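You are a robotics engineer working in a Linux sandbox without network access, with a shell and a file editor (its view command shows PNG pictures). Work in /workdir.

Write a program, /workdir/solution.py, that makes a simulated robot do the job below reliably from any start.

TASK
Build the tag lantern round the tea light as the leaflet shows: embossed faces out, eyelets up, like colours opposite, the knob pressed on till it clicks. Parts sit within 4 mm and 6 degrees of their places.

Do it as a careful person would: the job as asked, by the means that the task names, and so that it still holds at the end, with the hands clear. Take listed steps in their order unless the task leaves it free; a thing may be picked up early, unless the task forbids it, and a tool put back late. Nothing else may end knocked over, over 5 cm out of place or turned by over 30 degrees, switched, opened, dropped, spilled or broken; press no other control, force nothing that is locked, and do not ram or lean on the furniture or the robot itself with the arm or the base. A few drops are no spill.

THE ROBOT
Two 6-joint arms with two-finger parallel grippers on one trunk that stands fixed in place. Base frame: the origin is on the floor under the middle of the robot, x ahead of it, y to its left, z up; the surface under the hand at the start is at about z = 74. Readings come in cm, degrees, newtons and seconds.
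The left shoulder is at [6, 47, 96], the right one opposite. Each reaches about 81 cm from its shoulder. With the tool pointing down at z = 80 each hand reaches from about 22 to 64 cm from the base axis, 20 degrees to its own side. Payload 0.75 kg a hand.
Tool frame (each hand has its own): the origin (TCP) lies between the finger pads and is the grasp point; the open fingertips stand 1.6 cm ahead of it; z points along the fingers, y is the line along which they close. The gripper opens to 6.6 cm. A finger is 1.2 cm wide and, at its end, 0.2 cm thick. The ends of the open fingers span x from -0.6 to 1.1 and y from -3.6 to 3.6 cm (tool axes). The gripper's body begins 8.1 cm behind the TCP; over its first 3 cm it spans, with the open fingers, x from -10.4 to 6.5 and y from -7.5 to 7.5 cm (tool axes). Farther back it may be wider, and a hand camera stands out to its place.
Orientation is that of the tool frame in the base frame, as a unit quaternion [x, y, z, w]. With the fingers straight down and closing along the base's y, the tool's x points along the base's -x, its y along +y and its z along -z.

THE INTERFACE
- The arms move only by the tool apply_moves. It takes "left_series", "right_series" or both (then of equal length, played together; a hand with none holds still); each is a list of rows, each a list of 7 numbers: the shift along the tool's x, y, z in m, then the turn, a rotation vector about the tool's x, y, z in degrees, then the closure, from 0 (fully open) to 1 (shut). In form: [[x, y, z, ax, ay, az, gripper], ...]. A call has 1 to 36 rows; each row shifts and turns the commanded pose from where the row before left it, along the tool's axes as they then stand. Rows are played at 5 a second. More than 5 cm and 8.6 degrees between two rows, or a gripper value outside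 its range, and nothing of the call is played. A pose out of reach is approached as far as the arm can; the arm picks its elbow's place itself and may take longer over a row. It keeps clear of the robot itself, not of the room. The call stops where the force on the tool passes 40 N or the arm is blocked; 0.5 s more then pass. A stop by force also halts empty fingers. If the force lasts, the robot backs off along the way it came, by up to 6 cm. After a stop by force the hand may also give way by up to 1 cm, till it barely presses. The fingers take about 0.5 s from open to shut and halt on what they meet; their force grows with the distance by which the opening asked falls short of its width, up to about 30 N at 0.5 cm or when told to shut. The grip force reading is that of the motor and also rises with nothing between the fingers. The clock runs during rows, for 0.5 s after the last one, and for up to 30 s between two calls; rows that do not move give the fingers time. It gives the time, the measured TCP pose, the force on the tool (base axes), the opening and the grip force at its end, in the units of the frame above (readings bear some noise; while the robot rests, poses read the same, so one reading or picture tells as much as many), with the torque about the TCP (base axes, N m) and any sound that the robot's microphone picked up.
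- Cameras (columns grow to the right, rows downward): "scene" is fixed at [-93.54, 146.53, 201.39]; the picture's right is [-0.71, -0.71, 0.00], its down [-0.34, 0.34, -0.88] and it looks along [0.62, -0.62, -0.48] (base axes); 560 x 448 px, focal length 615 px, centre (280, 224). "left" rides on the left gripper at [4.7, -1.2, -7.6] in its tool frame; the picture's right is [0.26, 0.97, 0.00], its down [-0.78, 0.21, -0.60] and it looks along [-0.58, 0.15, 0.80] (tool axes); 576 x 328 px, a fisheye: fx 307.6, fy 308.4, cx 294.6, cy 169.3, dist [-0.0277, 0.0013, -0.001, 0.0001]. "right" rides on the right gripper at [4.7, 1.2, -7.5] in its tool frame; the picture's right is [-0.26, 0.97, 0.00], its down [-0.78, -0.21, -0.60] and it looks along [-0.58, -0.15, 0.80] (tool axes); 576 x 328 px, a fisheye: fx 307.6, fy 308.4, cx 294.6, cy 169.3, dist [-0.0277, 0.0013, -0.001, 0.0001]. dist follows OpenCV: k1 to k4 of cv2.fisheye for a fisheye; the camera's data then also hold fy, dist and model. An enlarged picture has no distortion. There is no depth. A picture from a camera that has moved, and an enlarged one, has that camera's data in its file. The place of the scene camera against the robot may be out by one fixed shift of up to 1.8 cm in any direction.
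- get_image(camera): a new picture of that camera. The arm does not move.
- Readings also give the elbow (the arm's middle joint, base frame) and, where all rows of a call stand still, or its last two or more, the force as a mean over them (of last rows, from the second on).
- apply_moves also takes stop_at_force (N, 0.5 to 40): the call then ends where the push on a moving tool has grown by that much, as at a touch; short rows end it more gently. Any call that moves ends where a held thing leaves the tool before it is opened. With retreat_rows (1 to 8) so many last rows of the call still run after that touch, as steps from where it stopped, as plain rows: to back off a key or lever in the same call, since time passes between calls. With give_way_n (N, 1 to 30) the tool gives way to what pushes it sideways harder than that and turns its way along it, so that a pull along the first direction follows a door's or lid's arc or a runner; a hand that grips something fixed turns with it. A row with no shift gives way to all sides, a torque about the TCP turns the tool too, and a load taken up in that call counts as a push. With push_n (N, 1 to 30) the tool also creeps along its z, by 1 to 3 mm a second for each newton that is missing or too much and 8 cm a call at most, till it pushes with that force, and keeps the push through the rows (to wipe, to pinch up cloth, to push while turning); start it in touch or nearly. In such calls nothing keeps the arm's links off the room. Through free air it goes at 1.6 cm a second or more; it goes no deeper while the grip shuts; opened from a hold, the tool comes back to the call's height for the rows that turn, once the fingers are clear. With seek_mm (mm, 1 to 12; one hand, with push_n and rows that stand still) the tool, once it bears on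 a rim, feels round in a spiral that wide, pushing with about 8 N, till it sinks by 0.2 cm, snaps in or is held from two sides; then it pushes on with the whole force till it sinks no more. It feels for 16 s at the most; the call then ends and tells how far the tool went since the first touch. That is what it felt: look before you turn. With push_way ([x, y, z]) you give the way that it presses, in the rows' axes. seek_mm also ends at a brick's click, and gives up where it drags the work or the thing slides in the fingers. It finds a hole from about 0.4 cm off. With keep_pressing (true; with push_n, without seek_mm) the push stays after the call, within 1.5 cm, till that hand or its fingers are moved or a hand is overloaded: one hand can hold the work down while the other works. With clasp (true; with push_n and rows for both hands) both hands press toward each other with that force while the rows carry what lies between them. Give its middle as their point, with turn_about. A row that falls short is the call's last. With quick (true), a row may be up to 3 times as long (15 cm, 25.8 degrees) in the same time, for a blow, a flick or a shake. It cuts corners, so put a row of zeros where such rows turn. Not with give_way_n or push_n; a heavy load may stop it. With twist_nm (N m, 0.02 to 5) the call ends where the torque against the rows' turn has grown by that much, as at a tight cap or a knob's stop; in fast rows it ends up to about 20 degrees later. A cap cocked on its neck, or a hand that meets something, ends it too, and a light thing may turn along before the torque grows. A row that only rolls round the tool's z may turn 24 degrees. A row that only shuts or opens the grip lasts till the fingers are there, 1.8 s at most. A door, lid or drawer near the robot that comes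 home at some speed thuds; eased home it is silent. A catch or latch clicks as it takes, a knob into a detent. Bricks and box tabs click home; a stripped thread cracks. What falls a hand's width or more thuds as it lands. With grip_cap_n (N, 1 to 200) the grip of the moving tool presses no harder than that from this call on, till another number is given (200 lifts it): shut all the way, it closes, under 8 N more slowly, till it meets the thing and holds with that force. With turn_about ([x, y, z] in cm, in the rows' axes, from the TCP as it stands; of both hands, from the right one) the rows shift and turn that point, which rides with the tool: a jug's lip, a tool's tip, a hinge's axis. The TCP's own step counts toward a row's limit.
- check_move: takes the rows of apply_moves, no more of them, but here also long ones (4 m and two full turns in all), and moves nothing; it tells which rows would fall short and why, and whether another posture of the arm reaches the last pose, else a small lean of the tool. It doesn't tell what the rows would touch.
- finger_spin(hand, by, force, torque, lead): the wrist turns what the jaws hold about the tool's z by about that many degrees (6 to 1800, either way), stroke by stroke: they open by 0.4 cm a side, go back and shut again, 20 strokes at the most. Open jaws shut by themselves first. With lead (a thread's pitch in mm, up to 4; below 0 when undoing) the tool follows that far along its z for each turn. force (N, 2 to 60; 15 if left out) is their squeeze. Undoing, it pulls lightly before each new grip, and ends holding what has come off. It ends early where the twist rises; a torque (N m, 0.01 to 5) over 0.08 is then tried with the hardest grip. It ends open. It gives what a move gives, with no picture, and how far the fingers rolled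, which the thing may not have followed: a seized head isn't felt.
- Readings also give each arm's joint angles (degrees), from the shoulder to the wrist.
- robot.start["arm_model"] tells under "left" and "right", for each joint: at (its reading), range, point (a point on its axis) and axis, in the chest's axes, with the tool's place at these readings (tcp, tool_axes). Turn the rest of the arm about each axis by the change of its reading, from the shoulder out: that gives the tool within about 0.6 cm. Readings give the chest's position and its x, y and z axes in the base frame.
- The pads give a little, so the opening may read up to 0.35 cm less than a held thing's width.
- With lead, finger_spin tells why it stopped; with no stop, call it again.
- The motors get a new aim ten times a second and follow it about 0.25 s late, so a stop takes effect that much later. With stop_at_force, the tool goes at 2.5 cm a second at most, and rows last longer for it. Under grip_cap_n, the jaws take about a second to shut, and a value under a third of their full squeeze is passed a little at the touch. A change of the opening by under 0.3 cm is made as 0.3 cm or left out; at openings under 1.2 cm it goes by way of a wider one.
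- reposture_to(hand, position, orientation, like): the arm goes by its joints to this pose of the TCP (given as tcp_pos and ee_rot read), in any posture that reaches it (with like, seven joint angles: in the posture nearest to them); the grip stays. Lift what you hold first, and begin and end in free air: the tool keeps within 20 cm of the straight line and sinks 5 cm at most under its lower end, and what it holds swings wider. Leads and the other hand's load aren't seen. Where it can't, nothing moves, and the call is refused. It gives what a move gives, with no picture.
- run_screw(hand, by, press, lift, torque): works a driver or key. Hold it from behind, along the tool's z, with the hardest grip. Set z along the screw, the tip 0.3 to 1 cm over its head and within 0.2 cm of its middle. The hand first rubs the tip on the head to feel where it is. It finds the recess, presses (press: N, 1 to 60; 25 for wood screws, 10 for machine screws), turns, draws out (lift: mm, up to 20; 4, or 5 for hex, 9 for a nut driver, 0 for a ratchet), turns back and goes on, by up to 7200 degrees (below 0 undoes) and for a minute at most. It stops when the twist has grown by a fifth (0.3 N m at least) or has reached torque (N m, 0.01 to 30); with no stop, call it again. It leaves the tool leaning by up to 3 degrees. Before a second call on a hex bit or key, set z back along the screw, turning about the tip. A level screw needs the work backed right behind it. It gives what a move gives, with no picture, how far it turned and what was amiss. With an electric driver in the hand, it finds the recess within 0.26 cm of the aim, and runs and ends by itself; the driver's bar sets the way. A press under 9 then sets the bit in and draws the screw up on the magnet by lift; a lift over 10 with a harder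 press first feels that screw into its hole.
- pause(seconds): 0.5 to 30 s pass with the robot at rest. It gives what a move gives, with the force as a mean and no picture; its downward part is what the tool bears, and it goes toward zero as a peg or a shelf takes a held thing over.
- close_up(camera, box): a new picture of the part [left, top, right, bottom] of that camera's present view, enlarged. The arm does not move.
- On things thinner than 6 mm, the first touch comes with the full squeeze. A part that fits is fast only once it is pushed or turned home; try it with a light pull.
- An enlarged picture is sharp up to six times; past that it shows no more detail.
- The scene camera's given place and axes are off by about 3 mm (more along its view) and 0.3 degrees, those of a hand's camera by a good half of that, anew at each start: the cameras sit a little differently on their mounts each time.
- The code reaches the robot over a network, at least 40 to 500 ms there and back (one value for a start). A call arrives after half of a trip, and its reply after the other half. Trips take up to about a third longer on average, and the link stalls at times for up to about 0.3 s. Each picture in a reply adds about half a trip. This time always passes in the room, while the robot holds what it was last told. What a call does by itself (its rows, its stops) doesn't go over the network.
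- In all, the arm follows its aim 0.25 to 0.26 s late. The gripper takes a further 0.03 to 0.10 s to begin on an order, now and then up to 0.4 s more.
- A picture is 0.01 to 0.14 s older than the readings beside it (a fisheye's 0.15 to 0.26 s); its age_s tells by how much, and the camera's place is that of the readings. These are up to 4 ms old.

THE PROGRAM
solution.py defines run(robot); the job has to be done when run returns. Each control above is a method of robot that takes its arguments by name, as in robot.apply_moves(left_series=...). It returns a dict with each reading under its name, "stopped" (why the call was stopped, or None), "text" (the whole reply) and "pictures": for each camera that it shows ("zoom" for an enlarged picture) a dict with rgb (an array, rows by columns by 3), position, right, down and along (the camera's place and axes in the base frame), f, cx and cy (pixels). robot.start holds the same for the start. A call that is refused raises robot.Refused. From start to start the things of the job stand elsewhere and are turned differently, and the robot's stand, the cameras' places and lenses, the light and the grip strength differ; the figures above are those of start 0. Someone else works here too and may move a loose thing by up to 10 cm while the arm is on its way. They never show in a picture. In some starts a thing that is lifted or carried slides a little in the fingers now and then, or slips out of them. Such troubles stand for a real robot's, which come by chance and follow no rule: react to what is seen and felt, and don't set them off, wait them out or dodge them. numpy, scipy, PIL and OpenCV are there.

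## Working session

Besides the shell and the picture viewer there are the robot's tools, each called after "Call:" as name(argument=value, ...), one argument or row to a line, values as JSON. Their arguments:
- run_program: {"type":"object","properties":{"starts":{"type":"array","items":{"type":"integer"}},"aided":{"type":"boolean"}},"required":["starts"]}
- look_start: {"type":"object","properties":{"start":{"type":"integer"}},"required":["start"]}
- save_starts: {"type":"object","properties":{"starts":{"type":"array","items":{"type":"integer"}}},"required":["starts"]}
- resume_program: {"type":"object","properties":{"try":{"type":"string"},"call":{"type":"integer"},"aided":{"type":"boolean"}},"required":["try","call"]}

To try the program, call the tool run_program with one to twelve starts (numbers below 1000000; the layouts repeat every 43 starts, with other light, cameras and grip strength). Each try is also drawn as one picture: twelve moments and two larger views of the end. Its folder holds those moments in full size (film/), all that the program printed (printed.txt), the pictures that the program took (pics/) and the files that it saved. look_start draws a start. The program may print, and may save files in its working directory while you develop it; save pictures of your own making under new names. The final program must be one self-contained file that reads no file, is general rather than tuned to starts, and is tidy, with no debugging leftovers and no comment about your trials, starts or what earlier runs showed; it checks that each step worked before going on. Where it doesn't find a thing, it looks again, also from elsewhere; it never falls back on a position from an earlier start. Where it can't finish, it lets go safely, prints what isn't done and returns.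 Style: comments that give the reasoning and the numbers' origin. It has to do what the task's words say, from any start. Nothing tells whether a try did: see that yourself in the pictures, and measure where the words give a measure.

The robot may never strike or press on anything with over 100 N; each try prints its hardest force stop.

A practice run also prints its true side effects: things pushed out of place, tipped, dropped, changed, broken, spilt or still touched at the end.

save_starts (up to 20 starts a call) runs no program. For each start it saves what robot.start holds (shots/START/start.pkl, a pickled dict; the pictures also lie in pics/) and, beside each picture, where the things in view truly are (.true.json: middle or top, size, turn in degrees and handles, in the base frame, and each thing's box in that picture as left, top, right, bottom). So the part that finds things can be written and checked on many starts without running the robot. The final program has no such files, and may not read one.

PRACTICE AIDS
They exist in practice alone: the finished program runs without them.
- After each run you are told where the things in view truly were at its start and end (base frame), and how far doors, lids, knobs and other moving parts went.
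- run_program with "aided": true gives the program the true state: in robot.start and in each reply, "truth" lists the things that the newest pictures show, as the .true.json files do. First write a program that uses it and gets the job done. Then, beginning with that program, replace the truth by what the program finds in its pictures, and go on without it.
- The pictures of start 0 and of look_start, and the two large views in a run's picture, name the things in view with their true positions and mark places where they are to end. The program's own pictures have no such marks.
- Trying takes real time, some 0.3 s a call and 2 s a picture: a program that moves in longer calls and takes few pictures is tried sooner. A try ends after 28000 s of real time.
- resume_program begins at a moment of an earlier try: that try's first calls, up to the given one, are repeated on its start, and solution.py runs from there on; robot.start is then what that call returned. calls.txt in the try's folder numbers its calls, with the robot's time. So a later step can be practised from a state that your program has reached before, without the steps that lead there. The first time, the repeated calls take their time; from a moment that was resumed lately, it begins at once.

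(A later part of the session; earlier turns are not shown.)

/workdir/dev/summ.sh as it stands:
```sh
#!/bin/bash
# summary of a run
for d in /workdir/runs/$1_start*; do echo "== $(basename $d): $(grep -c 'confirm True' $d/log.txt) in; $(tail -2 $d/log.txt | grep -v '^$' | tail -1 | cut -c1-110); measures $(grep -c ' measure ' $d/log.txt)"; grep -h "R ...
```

Call:
run_program(
  starts=[404,410,413,414,417,391,396,399,403,406,407,409],
  aided=true,
)

```text
start 404: the program ran to its end; ended at 1182 s after 835 calls; force stops 0; side effects: none; picture: runs/048_start404/film.png
truly, at the start (base frame, cm): lantern foot middle [53.3, -3.3, 75.1], turned -138.0 degrees; battery tea light middle [34.7, 16.4, 76.6], turned -161.0 degrees; grooved post middle [57.0, 28.0, 81.5], turned -94.0 degrees; grooved post middle [56.6, 22.0, 81.5], turned -94.0 degrees; grooved post middle [56.1, 16.0, 81.5], turned -94.0 degrees; grooved post middle [55.7, 10.1, 81.5], turned -94.0 degrees; pink pierced tag middle [47.6, -27.5, 80.2], turned -89.0 degrees; teal pierced tag middle [47.8, -38.5, 80.2], turned -89.0 degrees; pink pierced tag middle [53.8, -38.3, 80.2], turned -89.0 degrees; teal pierced tag middle [53.6, -27.3, 80.2], turned -89.0 degrees; lantern top frame middle [41.8, 31.9, 75.8], turned 30.0 degrees; copper roof middle [36.8, -46.1, 77.4], turned 138.0 degrees; roof knob middle [44.1, -36.1, 75.9], turned -70.0 degrees; lantern post board middle [47.9, 19.7, 75.1], turned -94.0 degrees; lantern tag board middle [43.7, -33.0, 75.5], turned -89.0 degrees
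truly, at the end (base frame, cm): lantern foot middle [35.4, -6.5, 75.1], turned -172.0 degrees; battery tea light middle [35.5, -6.6, 77.5], turned 106.0 degrees; grooved post middle [31.8, -3.9, 81.3], turned -172.0 degrees; grooved post middle [38.1, -3.0, 81.3], turned -172.0 degrees; grooved post middle [32.7, -10.1, 81.3], turned -172.0 degrees; grooved post middle [39.0, -9.2, 81.3], turned -172.0 degrees; teal pierced tag middle [35.9, -9.6, 81.6], turned 8.0 degrees; pink pierced tag middle [32.3, -7.0, 81.6], turned -82.0 degrees; teal pierced tag middle [35.0, -3.4, 81.6], turned -172.0 degrees; lantern top frame middle [35.4, -6.6, 87.7], turned 98.0 degrees; copper roof middle [35.4, -6.5, 90.0], turned -172.0 degrees; roof knob middle [35.4, -6.5, 92.9], turned -36.0 degrees; lantern tag board middle [43.5, -33.1, 75.5], turned -89.0 degrees; lantern post board middle [47.5, 19.6, 75.1], turned -95.0 degrees

start 410: the program ran to its end; ended at 1381 s after 894 calls; force stops 0; side effects: none; picture: runs/048_start410/film.png
truly, at the start (base frame, cm): lantern foot middle [46.7, -1.9, 75.1], turned 5.0 degrees; battery tea light middle [53.5, 13.8, 76.3], turned 42.0 degrees; grooved post middle [52.0, 33.1, 81.5], turned -102.0 degrees; grooved post middle [50.7, 27.2, 81.5], turned -102.0 degrees; grooved post middle [49.5, 21.4, 81.5], turned -102.0 degrees; grooved post middle [48.2, 15.5, 81.5], turned -102.0 degrees; pink pierced tag middle [44.0, -23.0, 80.2], turned -90.0 degrees; teal pierced tag middle [44.0, -34.0, 80.2], turned -90.0 degrees; pink pierced tag middle [50.0, -34.0, 80.2], turned -90.0 degrees; teal pierced tag middle [50.0, -23.0, 80.2], turned -90.0 degrees; lantern top frame middle [38.0, 38.0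, 76.0], turned 91.0 degrees; copper roof middle [30.8, -16.6, 77.4], turned -6.0 degrees; roof knob middle [44.7, -45.9, 75.1], turned 115.0 degrees; lantern tag board middle [40.0, -28.5, 75.5], turned -90.0 degrees; lantern post board middle [41.8, 26.1, 75.1], turned -102.0 degrees
truly, at the end (base frame, cm): lantern foot middle [35.0, -6.9, 75.1], turned 11.0 degrees; grooved post middle [31.3, -4.4, 81.3], turned -79.0 degrees; grooved post middle [37.5, -3.3, 81.3], turned -169.0 degrees; grooved post middle [32.5, -10.6, 81.3], turned -170.0 degrees; grooved post middle [38.7, -9.5, 81.3], turned -79.0 degrees; teal pierced tag middle [35.6, -10.1, 81.6], turned 11.0 degrees; pink pierced tag middle [31.9, -7.6, 81.6], turned -80.0 degrees; teal pierced tag middle [34.5, -3.8, 81.6], turned -169.0 degrees; lantern top frame middle [35.1, -6.9, 87.7], turned -79.0 degrees; copper roof middle [35.1, -6.9, 90.0], turned -80.0 degrees; roof knob middle [35.1, -6.9, 92.9], turned 163.0 degrees; lantern tag board middle [39.9, -28.5, 75.5], turned -90.0 degrees; lantern post board middle [41.6, 26.1, 75.1], turned -103.0 degrees

start 413: the program ran to its end; ended at 1305 s after 795 calls; force stops 0; side effects: none; picture: runs/048_start413/film.png
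truly, at the start (base frame, cm): lantern foot middle [57.0, -2.0, 75.1], turned -118.0 degrees; battery tea light middle [43.5, 12.6, 76.6], turned 82.0 degrees; grooved post middle [58.9, 32.6, 81.5], turned -97.0 degrees; grooved post middle [58.1, 26.7, 81.5], turned -97.0 degrees; grooved post middle [57.4, 20.7, 81.5], turned -97.0 degrees; grooved post middle [56.7, 14.8, 81.5], turned -97.0 degrees; pink pierced tag middle [54.0, -21.7, 80.2], turned -87.0 degrees; teal pierced tag middle [54.7, -32.6, 80.2], turned -87.0 degrees; pink pierced tag middle [60.7, -32.3, 80.2], turned -87.0 degrees; teal pierced tag middle [60.0, -21.3, 80.2], turned -87.0 degrees; lantern top frame middle [49.4, 32.1, 76.1], turned -143.0 degrees; copper roof middle [35.5, -21.9, 77.1], turned -132.0 degrees; roof knob middle [50.9, -40.2, 75.9], turned -55.0 degrees; lantern post board middle [49.3, 24.7, 75.1], turned -97.0 degrees; lantern tag board middle [50.3, -27.4, 75.5], turned -87.0 degrees
truly, at the end (base frame, cm): lantern foot middle [37.4, -7.8, 75.1], turned -79.0 degrees; grooved post middle [33.7, -5.3, 81.3], turned -169.0 degrees; grooved post middle [39.9, -4.1, 81.3], turned -170.0 degrees; grooved post middle [34.9, -11.5, 81.3], turned -169.0 degrees; grooved post middle [41.1, -10.3, 81.3], turned -169.0 degrees; teal pierced tag middle [38.0, -10.9, 81.6], turned 11.0 degrees; pink pierced tag middle [34.3, -8.4, 81.6], turned -79.0 degrees; teal pierced tag middle [36.8, -4.7, 81.6], turned -169.0 degrees; lantern top frame middle [37.4, -7.8, 87.7], turned 101.0 degrees; copper roof middle [37.5, -7.9, 90.0], turned -169.0 degrees; roof knob middle [37.5, -7.9, 92.9], turned -15.0 degrees; lantern tag board middle [49.9, -27.5, 75.5], turned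 -86.0 degrees; lantern post board middle [48.8, 24.7, 75.1], turned -97.0 degrees

start 414: the program ran to its end; ended at 1187 s after 800 calls; force stops 0; side effects: none; picture: runs/048_start414/film.png
truly, at the start (base frame, cm): lantern foot middle [40.5, -0.3, 75.1], turned -148.0 degrees; battery tea light middle [36.8, 15.9, 76.6], turned -101.0 degrees; grooved post middle [53.4, 34.0, 81.5], turned -86.0 degrees; grooved post middle [53.9, 28.0, 81.5], turned -86.0 degrees; grooved post middle [54.3, 22.1, 81.5], turned -86.0 degrees; grooved post middle [54.8, 16.1, 81.5], turned -86.0 degrees; pink pierced tag middle [46.1, -22.7, 80.2], turned -89.0 degrees; teal pierced tag middle [46.2, -33.7, 80.2], turned -89.0 degrees; pink pierced tag middle [52.2, -33.7, 80.2], turned -89.0 degrees; teal pierced tag middle [52.1, -22.7, 80.2], turned -89.0 degrees; lantern top frame middle [42.4, 34.7, 75.8], turned 10.0 degrees; copper roof middle [31.9, -14.0, 77.1], turned -59.0 degrees; roof knob middle [47.9, -43.2, 75.1], turned -122.0 degrees; lantern tag board middle [42.2, -28.3, 75.5], turned -89.0 degrees; lantern post board middle [45.6, 24.4, 75.1], turned -86.0 degrees
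truly, at the end (base frame, cm): lantern foot middle [35.6, -7.0, 75.1], turned -168.0 degrees; battery tea light middle [35.6, -7.1, 77.5], turned 169.0 degrees; grooved post middle [31.8, -4.5, 81.3], turned -168.0 degrees; grooved post middle [38.0, -3.2, 81.3], turned -169.0 degrees; grooved post middle [33.2, -10.7, 81.3], turned -168.0 degrees; grooved post middle [39.3, -9.4, 81.3], turned -168.0 degrees; pink pierced tag middle [36.3, -10.1, 81.6], turned 12.0 degrees; pink pierced tag middle [34.9, -3.9, 81.6], turned -168.0 degrees; teal pierced tag middle [32.4, -7.6, 81.6], turned -78.0 degrees; lantern top frame middle [35.6, -7.0, 87.7], turned 12.0 degrees; copper roof middle [35.7, -7.0, 90.0], turned -78.0 degrees; roof knob middle [35.7, -7.0, 92.9], turned 158.0 degrees; lantern tag board middle [41.7, -28.3, 75.5], turned -90.0 degrees; lantern post board middle [45.3, 24.3, 75.1], turned -86.0 degrees

start 417: the program ran to its end; ended at 1471 s after 931 calls; force stops 0; side effects: none; picture: runs/048_start417/film.png
truly, at the start (base frame, cm): lantern foot middle [47.4, -0.1, 75.1], turned 140.0 degrees; battery tea light middle [46.4, 14.7, 76.6], turned 146.0 degrees; grooved post middle [56.6, 35.4, 81.5], turned -91.0 degrees; grooved post middle [56.4, 29.4, 81.5], turned -91.0 degrees; grooved post middle [56.3, 23.4, 81.5], turned -91.0 degrees; grooved post middle [56.1, 17.4, 81.5], turned -91.0 degrees; pink pierced tag middle [47.8, -20.3, 80.2], turned -86.0 degrees; teal pierced tag middle [48.5, -31.3, 80.2], turned -86.0 degrees; pink pierced tag middle [54.5, -30.9, 80.2], turned -86.0 degrees; teal pierced tag middle [53.8, -19.9, 80.2], turned -86.0 degrees; lantern top frame middle [42.4, 28.6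, 76.1], turned 90.0 degrees; copper roof middle [30.3, -34.3, 77.2], turned 47.0 degrees; roof knob middle [47.6, -43.4, 75.1], turned 46.0 degrees; lantern tag board middle [44.1, -26.0, 75.5], turned -86.0 degrees
truly, at the end (base frame, cm): lantern foot middle [35.0, -5.5, 75.1], turned 101.0 degrees; grooved post middle [31.3, -3.0, 81.3], turned -169.0 degrees; grooved post middle [37.5, -1.8, 81.3], turned -168.0 degrees; grooved post middle [32.5, -9.2, 81.3], turned -169.0 degrees; pink pierced tag middle [38.1, -4.8, 81.6], turned 102.0 degrees; teal pierced tag middle [35.7, -8.6, 81.6], turned 11.0 degrees; teal pierced tag middle [34.4, -2.4, 81.6], turned -169.0 degrees; lantern top frame middle [35.0, -5.5, 87.7], turned 101.0 degrees; copper roof middle [35.1, -5.6, 90.0], turned 11.0 degrees; roof knob middle [49.2, -46.5, 75.0], turned 91.0 degrees; lantern tag board middle [44.0, -26.0, 75.5], turned -86.0 degrees; lantern post board middle [47.7, 26.7, 75.1], turned -91.0 degrees

start 391: the program ran to its end; ended at 1208 s after 758 calls; force stops 0; side effects: none; picture: runs/048_start391/film.png
truly, at the start (base frame, cm): lantern foot middle [50.0, -4.3, 75.1], turned -173.0 degrees; battery tea light middle [34.0, 12.8, 76.3], turned -173.0 degrees; grooved post middle [56.7, 34.2, 81.5], turned -95.0 degrees; grooved post middle [56.2, 28.2, 81.5], turned -95.0 degrees; grooved post middle [55.7, 22.2, 81.5], turned -95.0 degrees; grooved post middle [55.2, 16.2, 81.5], turned -95.0 degrees; pink pierced tag middle [48.7, -21.8, 80.2], turned -95.0 degrees; teal pierced tag middle [47.7, -32.8, 80.2], turned -95.0 degrees; pink pierced tag middle [53.7, -33.3, 80.2], turned -95.0 degrees; teal pierced tag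 middle [54.7, -22.3, 80.2], turned -95.0 degrees; lantern top frame middle [48.5, 31.7, 76.0], turned -24.0 degrees; copper roof middle [30.3, -19.5, 77.1], turned -179.0 degrees; roof knob middle [40.0, -29.0, 75.9], turned 149.0 degrees; lantern tag board middle [44.2, -26.9, 75.5], turned -95.0 degrees; lantern post board middle [47.5, 25.9, 75.1], turned -95.0 degrees
truly, at the end (base frame, cm): lantern foot middle [35.2, -5.8, 75.1], turned -172.0 degrees; battery tea light middle [35.2, -5.8, 77.5], turned -173.0 degrees; grooved post middle [31.6, -3.1, 81.3], turned -173.0 degrees; grooved post middle [37.9, -2.2, 81.3], turned -172.0 degrees; grooved post middle [32.5, -9.3, 81.3], turned -172.0 degrees; grooved post middle [38.8, -8.4, 81.3], turned -172.0 degrees; teal pierced tag middle [35.7, -8.8, 81.6], turned 8.0 degrees; pink pierced tag middle [32.1, -6.2, 81.6], turned -82.0 degrees; teal pierced tag middle [34.8, -2.7, 81.6], turned -172.0 degrees; lantern top frame middle [35.3, -5.8, 87.7], turned -82.0 degrees; copper roof middle [35.3, -5.8, 90.0], turned -172.0 degrees; roof knob middle [35.3, -5.8, 92.9], turned -169.0 degrees; lantern tag board middle [44.1, -26.9, 75.5], turned -95.0 degrees; lantern post board middle [47.0, 25.8, 75.1], turned -95.0 degrees

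start 396: the program ran to its end; ended at 1275 s after 768 calls; force stops 0; side effects: none; picture: runs/048_start396/film.png
truly, at the start (base frame, cm): lantern foot middle [51.5, -1.2, 75.1], turned -68.0 degrees; battery tea light middle [59.3, 32.2, 76.3], turned -37.0 degrees; grooved post middle [53.5, 35.5, 81.5], turned -90.0 degrees; grooved post middle [53.5, 29.5, 81.5], turned -90.0 degrees; grooved post middle [53.5, 23.5, 81.5], turned -90.0 degrees; grooved post middle [53.5, 17.5, 81.5], turned -90.0 degrees; pink pierced tag middle [49.0, -23.0, 80.2], turned -90.0 degrees; teal pierced tag middle [49.0, -34.0, 80.2], turned -90.0 degrees; pink pierced tag middle [55.0, -34.0, 80.2], turned -90.0 degrees; teal pierced tag middle [55.0, -23.0, 80.2], turned -90.0 degrees; lantern top frame middle [43.4, 38.0, 75.8], turned 144.0 degrees; copper roof middle [35.0, -16.7, 77.4], turned -156.0 degrees; roof knob middle [43.6, -29.7, 75.9], turned 143.0 degrees; lantern tag board middle [45.0, -28.5, 75.5], turned -90.0 degrees; lantern post board middle [45.0, 26.5, 75.1], turned -90.0 degrees
truly, at the end (base frame, cm): lantern foot middle [34.4, -5.1, 75.1], turned -80.0 degrees; battery tea light middle [34.5, -5.2, 77.5], turned -26.0 degrees; grooved post middle [38.2, -7.7, 81.3], turned -80.0 degrees; grooved post middle [30.8, -2.6, 81.3], turned -170.0 degrees; grooved post middle [37.0, -1.5, 81.3], turned -170.0 degrees; grooved post middle [31.9, -8.8, 81.3], turned -169.0 degrees; teal pierced tag middle [35.1, -8.2, 81.6], turned 10.0 degrees; pink pierced tag middle [31.4, -5.7, 81.6], turned -80.0 degrees; teal pierced tag middle [33.9, -2.0, 81.6], turned -170.0 degrees; lantern top frame middle [34.5, -5.2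, 87.7], turned 100.0 degrees; copper roof middle [34.5, -5.2, 90.0], turned -170.0 degrees; roof knob middle [34.5, -5.2, 92.9], turned 178.0 degrees; lantern tag board middle [44.4, -28.5, 75.5], turned -91.0 degrees; lantern post board middle [44.3, 26.4, 75.1], turned -90.0 degrees

start 399: the program ran to its end; ended at 245 s after 132 calls; force stops 0; side effects: lantern light is still touched; picture: runs/048_start399/film.png
truly, at the start (base frame, cm): lantern foot middle [43.4, -0.3, 75.1], turned 150.0 degrees; battery tea light middle [54.1, 40.7, 76.3], turned 133.0 degrees; grooved post middle [53.5, 35.5, 81.5], turned -90.0 degrees; grooved post middle [53.5, 29.5, 81.5], turned -90.0 degrees; grooved post middle [53.5, 23.5, 81.5], turned -90.0 degrees; grooved post middle [53.5, 17.5, 81.5], turned -90.0 degrees; pink pierced tag middle [48.3, -20.1, 80.2], turned -85.0 degrees; teal pierced tag middle [49.1, -31.1, 80.2], turned -85.0 degrees; pink pierced tag middle [55.1, -30.6, 80.2], turned -85.0 degrees; teal pierced tag middle [54.2, -19.6, 80.2], turned -85.0 degrees; lantern top frame middle [42.4, 36.7, 75.8], turned 17.0 degrees; copper roof middle [32.0, -22.0, 77.4], turned -107.0 degrees; roof knob middle [46.3, -35.7, 75.9], turned 43.0 degrees; lantern tag board middle [44.7, -25.9, 75.5], turned -85.0 degrees; lantern post board middle [45.0, 26.5, 75.1], turned -90.0 degrees
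truly, at the end (base frame, cm): lantern foot middle [35.0, -6.2, 75.1], turned -171.0 degrees; battery tea light middle [34.8, -6.1, 78.8], turned 108.0 degrees; grooved post middle [53.5, 35.5, 81.5], turned -90.0 degrees; grooved post middle [53.5, 29.5, 81.5], turned -90.0 degrees; grooved post middle [53.5, 23.5, 81.5], turned -90.0 degrees; grooved post middle [53.5, 17.5, 81.5], turned -90.0 degrees; pink pierced tag middle [48.3, -20.1, 80.2], turned -85.0 degrees; teal pierced tag middle [49.1, -31.1, 80.2], turned -85.0 degrees; pink pierced tag middle [55.1, -30.6, 80.2], turned -85.0 degrees; teal pierced tag middle [54.2, -19.6, 80.2], turned -85.0 degrees; lantern top frame middle [42.4, 36.7, 75.8], turned 17.0 degrees; copper roof middle [32.0, -22.0, 77.4], turned -107.0 degrees; lantern tag board middle [44.7, -25.9, 75.5], turned -85.0 degrees; lantern post board middle [45.0, 26.5, 75.1], turned -90.0 degrees; lantern leaflet middle [75.0, 5.5, 87.3], turned -101.0 degrees
tea light: the left arm was held up on its way (it would have met the other arm or a joint's limit); trying again
tea light: the right arm was held up on its way (it would have met the other arm or a joint's limit); trying again
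tea light: the right arm was held up on its way (it would have met the other arm or a joint's limit); trying again
tea light: the right arm was held up on its way (it would have met the other arm or a joint's limit); trying again
tea light: the right arm was held up on its way (it would have met the other arm or a joint's limit); trying again
tea light: the right arm was held up on its way (it would have met the other arm or a joint's limit); trying again
tea light: the right arm was held up on its way (it would have met the other arm or a joint's limit); trying again
tea light: the right arm was held up on its way (it would have met the other arm or a joint's limit); trying again
tea light: the right arm was held up on its way (it would have met the other arm or a joint's limit); trying again
tea light: the right arm was held up on its way (it would have met the other arm or a joint's limit); trying again
tea light: the right arm was held up on its way (it would have met the other arm or a joint's limit); trying again
tea light: the right arm was held up on its way (it would have met the other arm or a joint's limit); trying again

start 403: the program ran to its end; ended at 1147 s after 734 calls; force stops 0; side effects: none; picture: runs/048_start403/film.png
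truly, at the start (base frame, cm): lantern foot middle [53.0, -2.4, 75.1], turned 78.0 degrees; battery tea light middle [53.7, 12.2, 76.3], turned -167.0 degrees; grooved post middle [58.5, 35.5, 81.5], turned -90.0 degrees; grooved post middle [58.5, 29.5, 81.5], turned -90.0 degrees; grooved post middle [58.5, 23.5, 81.5], turned -90.0 degrees; grooved post middle [58.5, 17.5, 81.5], turned -90.0 degrees; pink pierced tag middle [53.5, -21.0, 80.2], turned -86.0 degrees; teal pierced tag middle [54.3, -32.0, 80.2], turned -86.0 degrees; pink pierced tag middle [60.3, -31.5, 80.2], turned -86.0 degrees; teal pierced tag middle [59.4, -20.6, 80.2], turned -86.0 degrees; lantern top frame middle [47.1, 34.2, 76.1], turned -143.0 degrees; copper roof middle [38.3, -26.3, 77.5], turned 8.0 degrees; roof knob middle [51.3, -29.9, 75.9], turned -10.0 degrees; lantern tag board middle [49.9, -26.8, 75.5], turned -86.0 degrees; lantern post board middle [50.0, 26.5, 75.1], turned -90.0 degrees
truly, at the end (base frame, cm): lantern foot middle [37.0, -6.7, 75.1], turned 101.0 degrees; grooved post middle [33.3, -4.2, 81.3], turned -169.0 degrees; grooved post middle [39.5, -3.0, 81.3], turned -169.0 degrees; grooved post middle [34.5, -10.4, 81.3], turned -169.0 degrees; grooved post middle [40.7, -9.2, 81.3], turned -169.0 degrees; pink pierced tag middle [37.6, -9.8, 81.6], turned 11.0 degrees; pink pierced tag middle [36.4, -3.5, 81.6], turned -169.0 degrees; teal pierced tag middle [33.9, -7.4, 81.6], turned -79.0 degrees; lantern top frame middle [37.0, -6.7, 87.7], turned 101.0 degrees; copper roof middle [37.0, -6.8, 90.0], turned 11.0 degrees; roof knob middle [37.0, -6.8, 92.9], turned -4.0 degrees; lantern post board middle [49.6, 26.4, 75.1], turned -90.0 degrees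; lantern tag board middle [49.7, -26.8, 75.5], turned -86.0 degrees
knob: the knob isn't where it should be; trying again

start 406: the program ran to its end; ended at 1134 s after 730 calls; force stops 0; side effects: none; picture: runs/048_start406/film.png
truly, at the start (base frame, cm): lantern foot middle [48.5, -0.1, 75.1], turned 7.0 degrees; battery tea light middle [45.2, 25.5, 76.6], turned 0.0 degrees; grooved post middle [56.9, 35.0, 81.5], turned -93.0 degrees; grooved post middle [56.6, 29.0, 81.5], turned -93.0 degrees; grooved post middle [56.2, 23.0, 81.5], turned -93.0 degrees; grooved post middle [55.9, 17.0, 81.5], turned -93.0 degrees; pink pierced tag middle [49.5, -21.6, 80.2], turned -91.0 degrees; teal pierced tag middle [49.3, -32.6, 80.2], turned -91.0 degrees; pink pierced tag middle [55.3, -32.7, 80.2], turned -91.0 degrees; teal pierced tag middle [55.5, -21.7, 80.2], turned -91.0 degrees; lantern top frame middle [43.4, 36.8, 76.1], turned -122.0 degrees; copper roof middle [30.9, -36.4, 77.2], turned 127.0 degrees; roof knob middle [40.6, -29.4, 75.9], turned -114.0 degrees; lantern tag board middle [45.4, -27.0, 75.5], turned -91.0 degrees; lantern post board middle [47.9, 26.4, 75.1], turned -93.0 degrees
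truly, at the end (base frame, cm): lantern foot middle [35.7, -5.6, 75.1], turned 10.0 degrees; grooved post middle [32.0, -3.0, 81.3], turned -170.0 degrees; grooved post middle [38.2, -1.9, 81.3], turned -170.0 degrees; grooved post middle [33.1, -9.3, 81.3], turned -170.0 degrees; grooved post middle [39.4, -8.1, 81.3], turned -169.0 degrees; teal pierced tag middle [36.2, -8.7, 81.6], turned 10.0 degrees; pink pierced tag middle [32.6, -6.1, 81.6], turned -80.0 degrees; teal pierced tag middle [35.2, -2.5, 81.6], turned -170.0 degrees; lantern top frame middle [35.7, -5.6, 87.7], turned -79.0 degrees; copper roof middle [35.8, -5.7, 90.0], turned -169.0 degrees; roof knob middle [35.8, -5.7, 92.9], turned -80.0 degrees; lantern tag board middle [45.3, -27.0, 75.5], turned -91.0 degrees; lantern post board middle [47.5, 26.3, 75.1], turned -93.0 degrees
tea light: the tea light isn't where it should be; trying again

start 407: the program ran to its end; ended at 1280 s after 795 calls; force stops 0; side effects: none; picture: runs/048_start407/film.png
truly, at the start (base frame, cm): lantern foot middle [45.1, -3.3, 75.1], turned -25.0 degrees; battery tea light middle [53.5, 10.2, 76.6], turned 106.0 degrees; grooved post middle [62.8, 28.5, 81.5], turned -102.0 degrees; grooved post middle [61.5, 22.6, 81.5], turned -102.0 degrees; grooved post middle [60.2, 16.8, 81.5], turned -102.0 degrees; grooved post middle [58.9, 10.9, 81.5], turned -102.0 degrees; pink pierced tag middle [54.0, -28.0, 80.2], turned -90.0 degrees; teal pierced tag middle [54.0, -39.0, 80.2], turned -90.0 degrees; pink pierced tag middle [60.0, -39.0, 80.2], turned -90.0 degrees; teal pierced tag middle [60.0, -28.0, 80.2], turned -90.0 degrees; lantern top frame middle [50.2, 22.3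, 75.9], turned -125.0 degrees; copper roof middle [35.3, -45.3, 77.1], turned 97.0 degrees; roof knob middle [45.1, -37.4, 75.9], turned 5.0 degrees; lantern tag board middle [50.0, -33.5, 75.5], turned -90.0 degrees; inking leaflet middle [73.1, 86.0, 85.3], turned -90.0 degrees
truly, at the end (base frame, cm): lantern foot middle [37.2, -7.0, 75.1], turned 8.0 degrees; grooved post middle [33.7, -4.3, 81.3], turned -172.0 degrees; grooved post middle [39.9, -3.4, 81.3], turned -172.0 degrees; grooved post middle [34.5, -10.6, 81.3], turned -172.0 degrees; grooved post middle [40.8, -9.7, 81.3], turned -172.0 degrees; teal pierced tag middle [36.8, -3.8, 81.6], turned -172.0 degrees; pink pierced tag middle [34.1, -7.4, 81.6], turned -82.0 degrees; teal pierced tag middle [37.6, -10.1, 81.6], turned 8.0 degrees; lantern top frame middle [37.3, -7.0, 87.7], turned 98.0 degrees; copper roof middle [37.3, -7.1, 90.0], turned 8.0 degrees; roof knob middle [37.3, -7.1, 92.9], turned 14.0 degrees; lantern tag board middle [49.7, -33.5, 75.5], turned -90.0 degrees; lantern post board middle [52.1, 21.7, 75.1], turned -102.0 degrees

start 409: the program ran to its end; ended at 1390 s after 780 calls; force stops 0; side effects: none; picture: runs/048_start409/film.png
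truly, at the start (base frame, cm): lantern foot middle [52.9, -1.3, 75.1], turned -114.0 degrees; battery tea light middle [45.3, 13.5, 76.6], turned -29.0 degrees; grooved post middle [53.7, 32.9, 81.5], turned -87.0 degrees; grooved post middle [54.0, 26.9, 81.5], turned -87.0 degrees; grooved post middle [54.4, 20.9, 81.5], turned -87.0 degrees; grooved post middle [54.7, 14.9, 81.5], turned -87.0 degrees; pink pierced tag middle [48.3, -20.3, 80.2], turned -84.0 degrees; teal pierced tag middle [49.5, -31.3, 80.2], turned -84.0 degrees; pink pierced tag middle [55.5, -30.6, 80.2], turned -84.0 degrees; teal pierced tag middle [54.3, -19.7, 80.2], turned -84.0 degrees; lantern top frame middle [45.7, 28.9, 76.0], turned -176.0 degrees; copper roof middle [32.9, -33.9, 77.4], turned 179.0 degrees; roof knob middle [51.4, -37.8, 75.9], turned -142.0 degrees; lantern tag board middle [44.9, -26.2, 75.5], turned -84.0 degrees; lantern post board middle [45.7, 23.4, 75.1], turned -87.0 degrees
truly, at the end (base frame, cm): lantern foot middle [35.2, -5.9, 75.1], turned -81.0 degrees; grooved post middle [31.5, -3.2, 81.3], turned -171.0 degrees; grooved post middle [37.8, -2.2, 81.3], turned -171.0 degrees; grooved post middle [32.5, -9.5, 81.3], turned -171.0 degrees; grooved post middle [38.8, -8.5, 81.3], turned -171.0 degrees; teal pierced tag middle [35.7, -9.0, 81.6], turned 9.0 degrees; pink pierced tag middle [32.0, -6.4, 81.6], turned -82.0 degrees; teal pierced tag middle [34.7, -2.7, 81.6], turned -171.0 degrees; lantern top frame middle [35.2, -5.9, 87.7], turned 99.0 degrees; copper roof middle [35.2, -5.8, 90.0], turned -171.0 degrees; roof knob middle [35.2, -5.8, 92.9], turned -68.0 degrees; lantern tag board middle [44.7, -26.3, 75.5], turned -84.0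 degrees; lantern post board middle [45.5, 23.3, 75.1], turned -87.0 degrees
```

```bash
cd /workdir && dev/summ.sh 048; tail -45 runs/048_start399/log.txt | cut -c1-230; grep -n "STOP" runs/048_start399/moves.txt | cut -c1-420 | head -8
```

```text
== 048_start391: 12 in;  758  915s ALL DONE; measures 34
754:snap 
== 048_start396: 12 in;  768  956s ALL DONE; measures 38
  77   80s plan NONE tea light
  77   80s plan NONE tea light
  77   80s plan NONE tea light
  77   80s plan NONE tea light
  77   80s plan NONE tea light
764:snap 
== 048_start399: 0 in; load.Trouble: the tea light could not be put in its place; measures 2
 110  105s !! RECOVER tea light Trouble("the left arm was held up on its way (it would have met the other arm or a joint's limit)"
 112  106s !! RECOVER tea light Trouble("the right arm was held up on its way (it would have met the other arm or a joint's limit)
 114  107s !! RECOVER tea light Trouble("the right arm was held up on its way (it would have met the other arm or a joint's limit)
 116  108s !! RECOVER tea light Trouble("the right arm was held up on its way (it would have met the other arm or a joint's limit)
 118  108s !! RECOVER tea light Trouble("the right arm was held up on its way (it would have met the other arm or a joint's limit)
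 120  109s !! RECOVER tea light Trouble("the right arm was held up on its way (it would have met the other arm or a joint's limit)

== 048_start403: 12 in;  734  935s ALL DONE; measures 38
 653  841s !! RECOVER knob Lost("the knob isn't where it should be") ['keep_trying:235', '<lambda>:223', 'place:258', 'take:177']
730:snap 
== 048_start404: 12 in;  835  963s ALL DONE; measures 48
831:snap 
== 048_start406: 12 in;  730  876s ALL DONE; measures 32
  81   80s !! RECOVER tea light Lost("the tea light isn't where it should be") ['keep_trying:235', '<lambda>:223', 'place:258', 't
726:snap 
== 048_start407: 12 in;  795  968s ALL DONE; measures 40
791:snap 
== 048_start409: 12 in;  780  996s ALL DONE; measures 40
776:snap 
== 048_start410: 12 in;  894 1009s ALL DONE; measures 42
 107   98s plan NONE tea light
 107   98s plan NONE tea light
 738  878s plan NONE knob
 738  878s plan NONE knob
 762  912s plan NONE knob
 762  912s plan NONE knob
890:snap 
== 048_start413: 12 in;  795  965s ALL DONE; measures 38
791:snap 
== 048_start414: 12 in;  800  934s ALL DONE; measures 38
796:snap 
== 048_start417: 11 in; load.Trouble: the knob could not be put in its place; measures 35
 669  792s plan NONE knob
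 669  792s plan NONE knob
 690  823s plan NONE knob
 690  823s plan NONE knob
 711  846s plan NONE knob
 711  846s plan NONE knob

 114  107s == checkpoint rec114
 116  108s !! travel the right arm was held up on its way (it would have met the other arm or a joint's limit)
 116  108s !! RECOVER tea light Trouble("the right arm was held up on its way (it would have met the other arm or a joint's limit)") ['keep_trying:231', 'recover:289', 'park:101', 'travel:114', 'follow:243']
 116  108s == checkpoint rec116
 118  108s !! travel the right arm was held up on its way (it would have met the other arm or a joint's limit)
 118  108s !! RECOVER tea light Trouble("the right arm was held up on its way (it would have met the other arm or a joint's limit)") ['keep_trying:231', 'recover:289', 'park:101', 'travel:114', 'follow:243']
 118  108s == checkpoint rec118
 120  109s !! travel the right arm was held up on its way (it would have met the other arm or a joint's limit)
 120  109s !! RECOVER tea light Trouble("the right arm was held up on its way (it would have met the other arm or a joint's limit)") ['keep_trying:231', 'recover:289', 'park:101', 'travel:114', 'follow:243']
 120  109s == checkpoint rec120
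 122  110s !! travel the right arm was held up on its way (it would have met the other arm or a joint's limit)
 122  110s !! RECOVER tea light Trouble("the right arm was held up on its way (it would have met the other arm or a joint's limit)") ['keep_trying:231', 'recover:289', 'park:101', 'travel:114', 'follow:243']
 122  110s == checkpoint rec122
 124  111s !! travel the right arm was held up on its way (it would have met the other arm or a joint's limit)
 124  111s !! RECOVER tea light Trouble("the right arm was held up on its way (it would have met the other arm or a joint's limit)") ['keep_trying:231', 'recover:289', 'park:101', 'travel:114', 'follow:243']
 124  111s == checkpoint rec124
 126  112s !! travel the right arm was held up on its way (it would have met the other arm or a joint's limit)
 126  112s !! RECOVER tea light Trouble("the right arm was held up on its way (it would have met the other arm or a joint's limit)") ['keep_trying:231', 'recover:289', 'park:101', 'travel:114', 'follow:243']
 126  112s == checkpoint rec126
 128  113s !! travel the right arm was held up on its way (it would have met the other arm or a joint's limit)
 128  113s !! RECOVER tea light Trouble("the right arm was held up on its way (it would have met the other arm or a joint's limit)") ['keep_trying:231', 'recover:289', 'park:101', 'travel:114', 'follow:243']
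 128  113s == checkpoint rec128
 130  114s !! travel the right arm was held up on its way (it would have met the other arm or a joint's limit)
 130  114s !! RECOVER tea light Trouble("the right arm was held up on its way (it would have met the other arm or a joint's limit)") ['keep_trying:231', 'recover:289', 'park:101', 'travel:114', 'follow:243']
 130  114s == checkpoint rec130
 132  115s !! travel the right arm was held up on its way (it would have met the other arm or a joint's limit)
 132  115s Traceback (most recent call last):
  File "solution.py", line 5, in run
    c=Builder(robot); c.build(); c.clear_hands(); log('ALL DONE')
                      ~~~~~~~^^
  File "/workdir/src/p70_build.py", line 41, in build
    self.set_tea_light()
    ~~~~~~~~~~~~~~~~~~^^
  File "/workdir/src/p70_build.py", line 149, in set_tea_light
    self.fit(self.left, self.tea_light, self.foot, spun(pose(-RECESS_DEPTH * UP), 20), [self.foot])
    ~~~~~~~~^^^^^^^^^^^^^^^^^^^^^^^^^^^^^^^^^^^^^^^^^^^^^^^^^^^^^^^^^^^^^^^^^^^^^^^^^^^^^^^^^^^^^^^
  File "/workdir/dev/dev.py", line 31, in w
    r=f(self,*a,**k); g(self,r,*a,**k); return r
  File "/workdir/src/p70_build.py", line 223, in fit
    self.keep_trying(arm, part, lambda: self.place(arm, part, parent, seats, base))
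    ~~~~~~~~~~~~~~~~^^^^^^^^^^^^^^^^^^^^^^^^^^^^^^^^^^^^^^^^^^^^^^^^^^^^^^^^^^^^^^^
  File "/workdir/src/p70_build.py", line 240, in keep_trying
    raise Trouble(f"the {part.name} could not be put in its place")
load.Trouble: the tea light could not be put in its place

64:109 apply_moves left 2 {} t 225.6 [34.73, -5.5, 79.47] q [61.8, 46.2, 0.0, 73.1, -2.2, 37.4, -14.9] F [1.6, -3.9, -1.2] op 3.64 STOP it would have met the other arm or a joint's limit ['left hand out of reach, approached as far as the arm can: row 1 (row 1: the arm would meet the other arm; short by 0.9 cm and 1.0 degrees)']
66:111 apply_moves right 36 {} t 227.4 [22.28, -0.26, 91.02] q [82.2, 35.5, 0.0, 71.5, -29.7, 82.2, 110.9] F [0.0, 0.9, 1.9] op 4.24 STOP it would have met the other arm or a joint's limit ['right hand out of reach, approached as far as the arm can: row 1 (row 1: the arm would meet the other arm; short by 1.9 cm and 1.0 degrees)']
68:113 apply_moves right 36 {} t 229.1 [22.3, -0.28, 90.99] q [82.2, 35.5, 0.0, 71.5, -29.7, 82.2, 110.9] F [-0.2, -0.6, 1.1] op 4.24 STOP it would have met the other arm or a joint's limit ['right hand out of reach, approached as far as the arm can: row 1 (row 1: the arm would meet the other arm; short by 1.4 cm and 1.0 degrees)']
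70:115 apply_moves right 36 {} t 230.7 [22.32, -0.26, 90.97] q [82.2, 35.5, 0.0, 71.5, -29.7, 82.2, 110.9] F [-0.6, 0.0, 1.0] op 4.24 STOP it would have met the other arm or a joint's limit ['right hand out of reach, approached as far as the arm can: row 1 (row 1: the arm would meet the other arm; short by 1.4 cm and 1.0 degrees)']
72:117 apply_moves right 36 {} t 232.3 [22.33, -0.27, 90.95] q [82.2, 35.5, 0.0, 71.5, -29.7, 82.2, 110.9] F [-0.8, -0.8, 1.3] op 4.24 STOP it would have met the other arm or a joint's limit ['right hand out of reach, approached as far as the arm can: row 1 (row 1: the arm would meet the other arm; short by 1.5 cm and 1.0 degrees)']
74:119 apply_moves right 36 {} t 233.9 [22.34, -0.28, 90.93] q [82.2, 35.5, 0.0, 71.5, -29.7, 82.2, 110.9] F [-0.5, -0.9, 1.6] op 4.24 STOP it would have met the other arm or a joint's limit ['right hand out of reach, approached as far as the arm can: row 1 (row 1: the arm would meet the other arm; short by 1.4 cm and 1.0 degrees)']
76:121 apply_moves right 36 {} t 235.6 [22.34, -0.29, 90.92] q [82.2, 35.6, 0.0, 71.5, -29.8, 82.2, 110.9] F [-0.6, -2.0, 0.0] op 4.24 STOP it would have met the other arm or a joint's limit ['right hand out of reach, approached as far as the arm can: row 1 (row 1: the arm would meet the other arm; short by 1.4 cm and 1.0 degrees)']
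78:123 apply_moves right 36 {} t 237.2 [22.34, -0.26, 90.89] q [82.2, 35.6, 0.0, 71.5, -29.7, 82.1, 110.9] F [-0.2, 1.1, 1.0] op 4.24 STOP it would have met the other arm or a joint's limit ['right hand out of reach, approached as far as the arm can: row 1 (row 1: the arm would meet the other arm; short by 1.4 cm and 1.0 degrees)']
```

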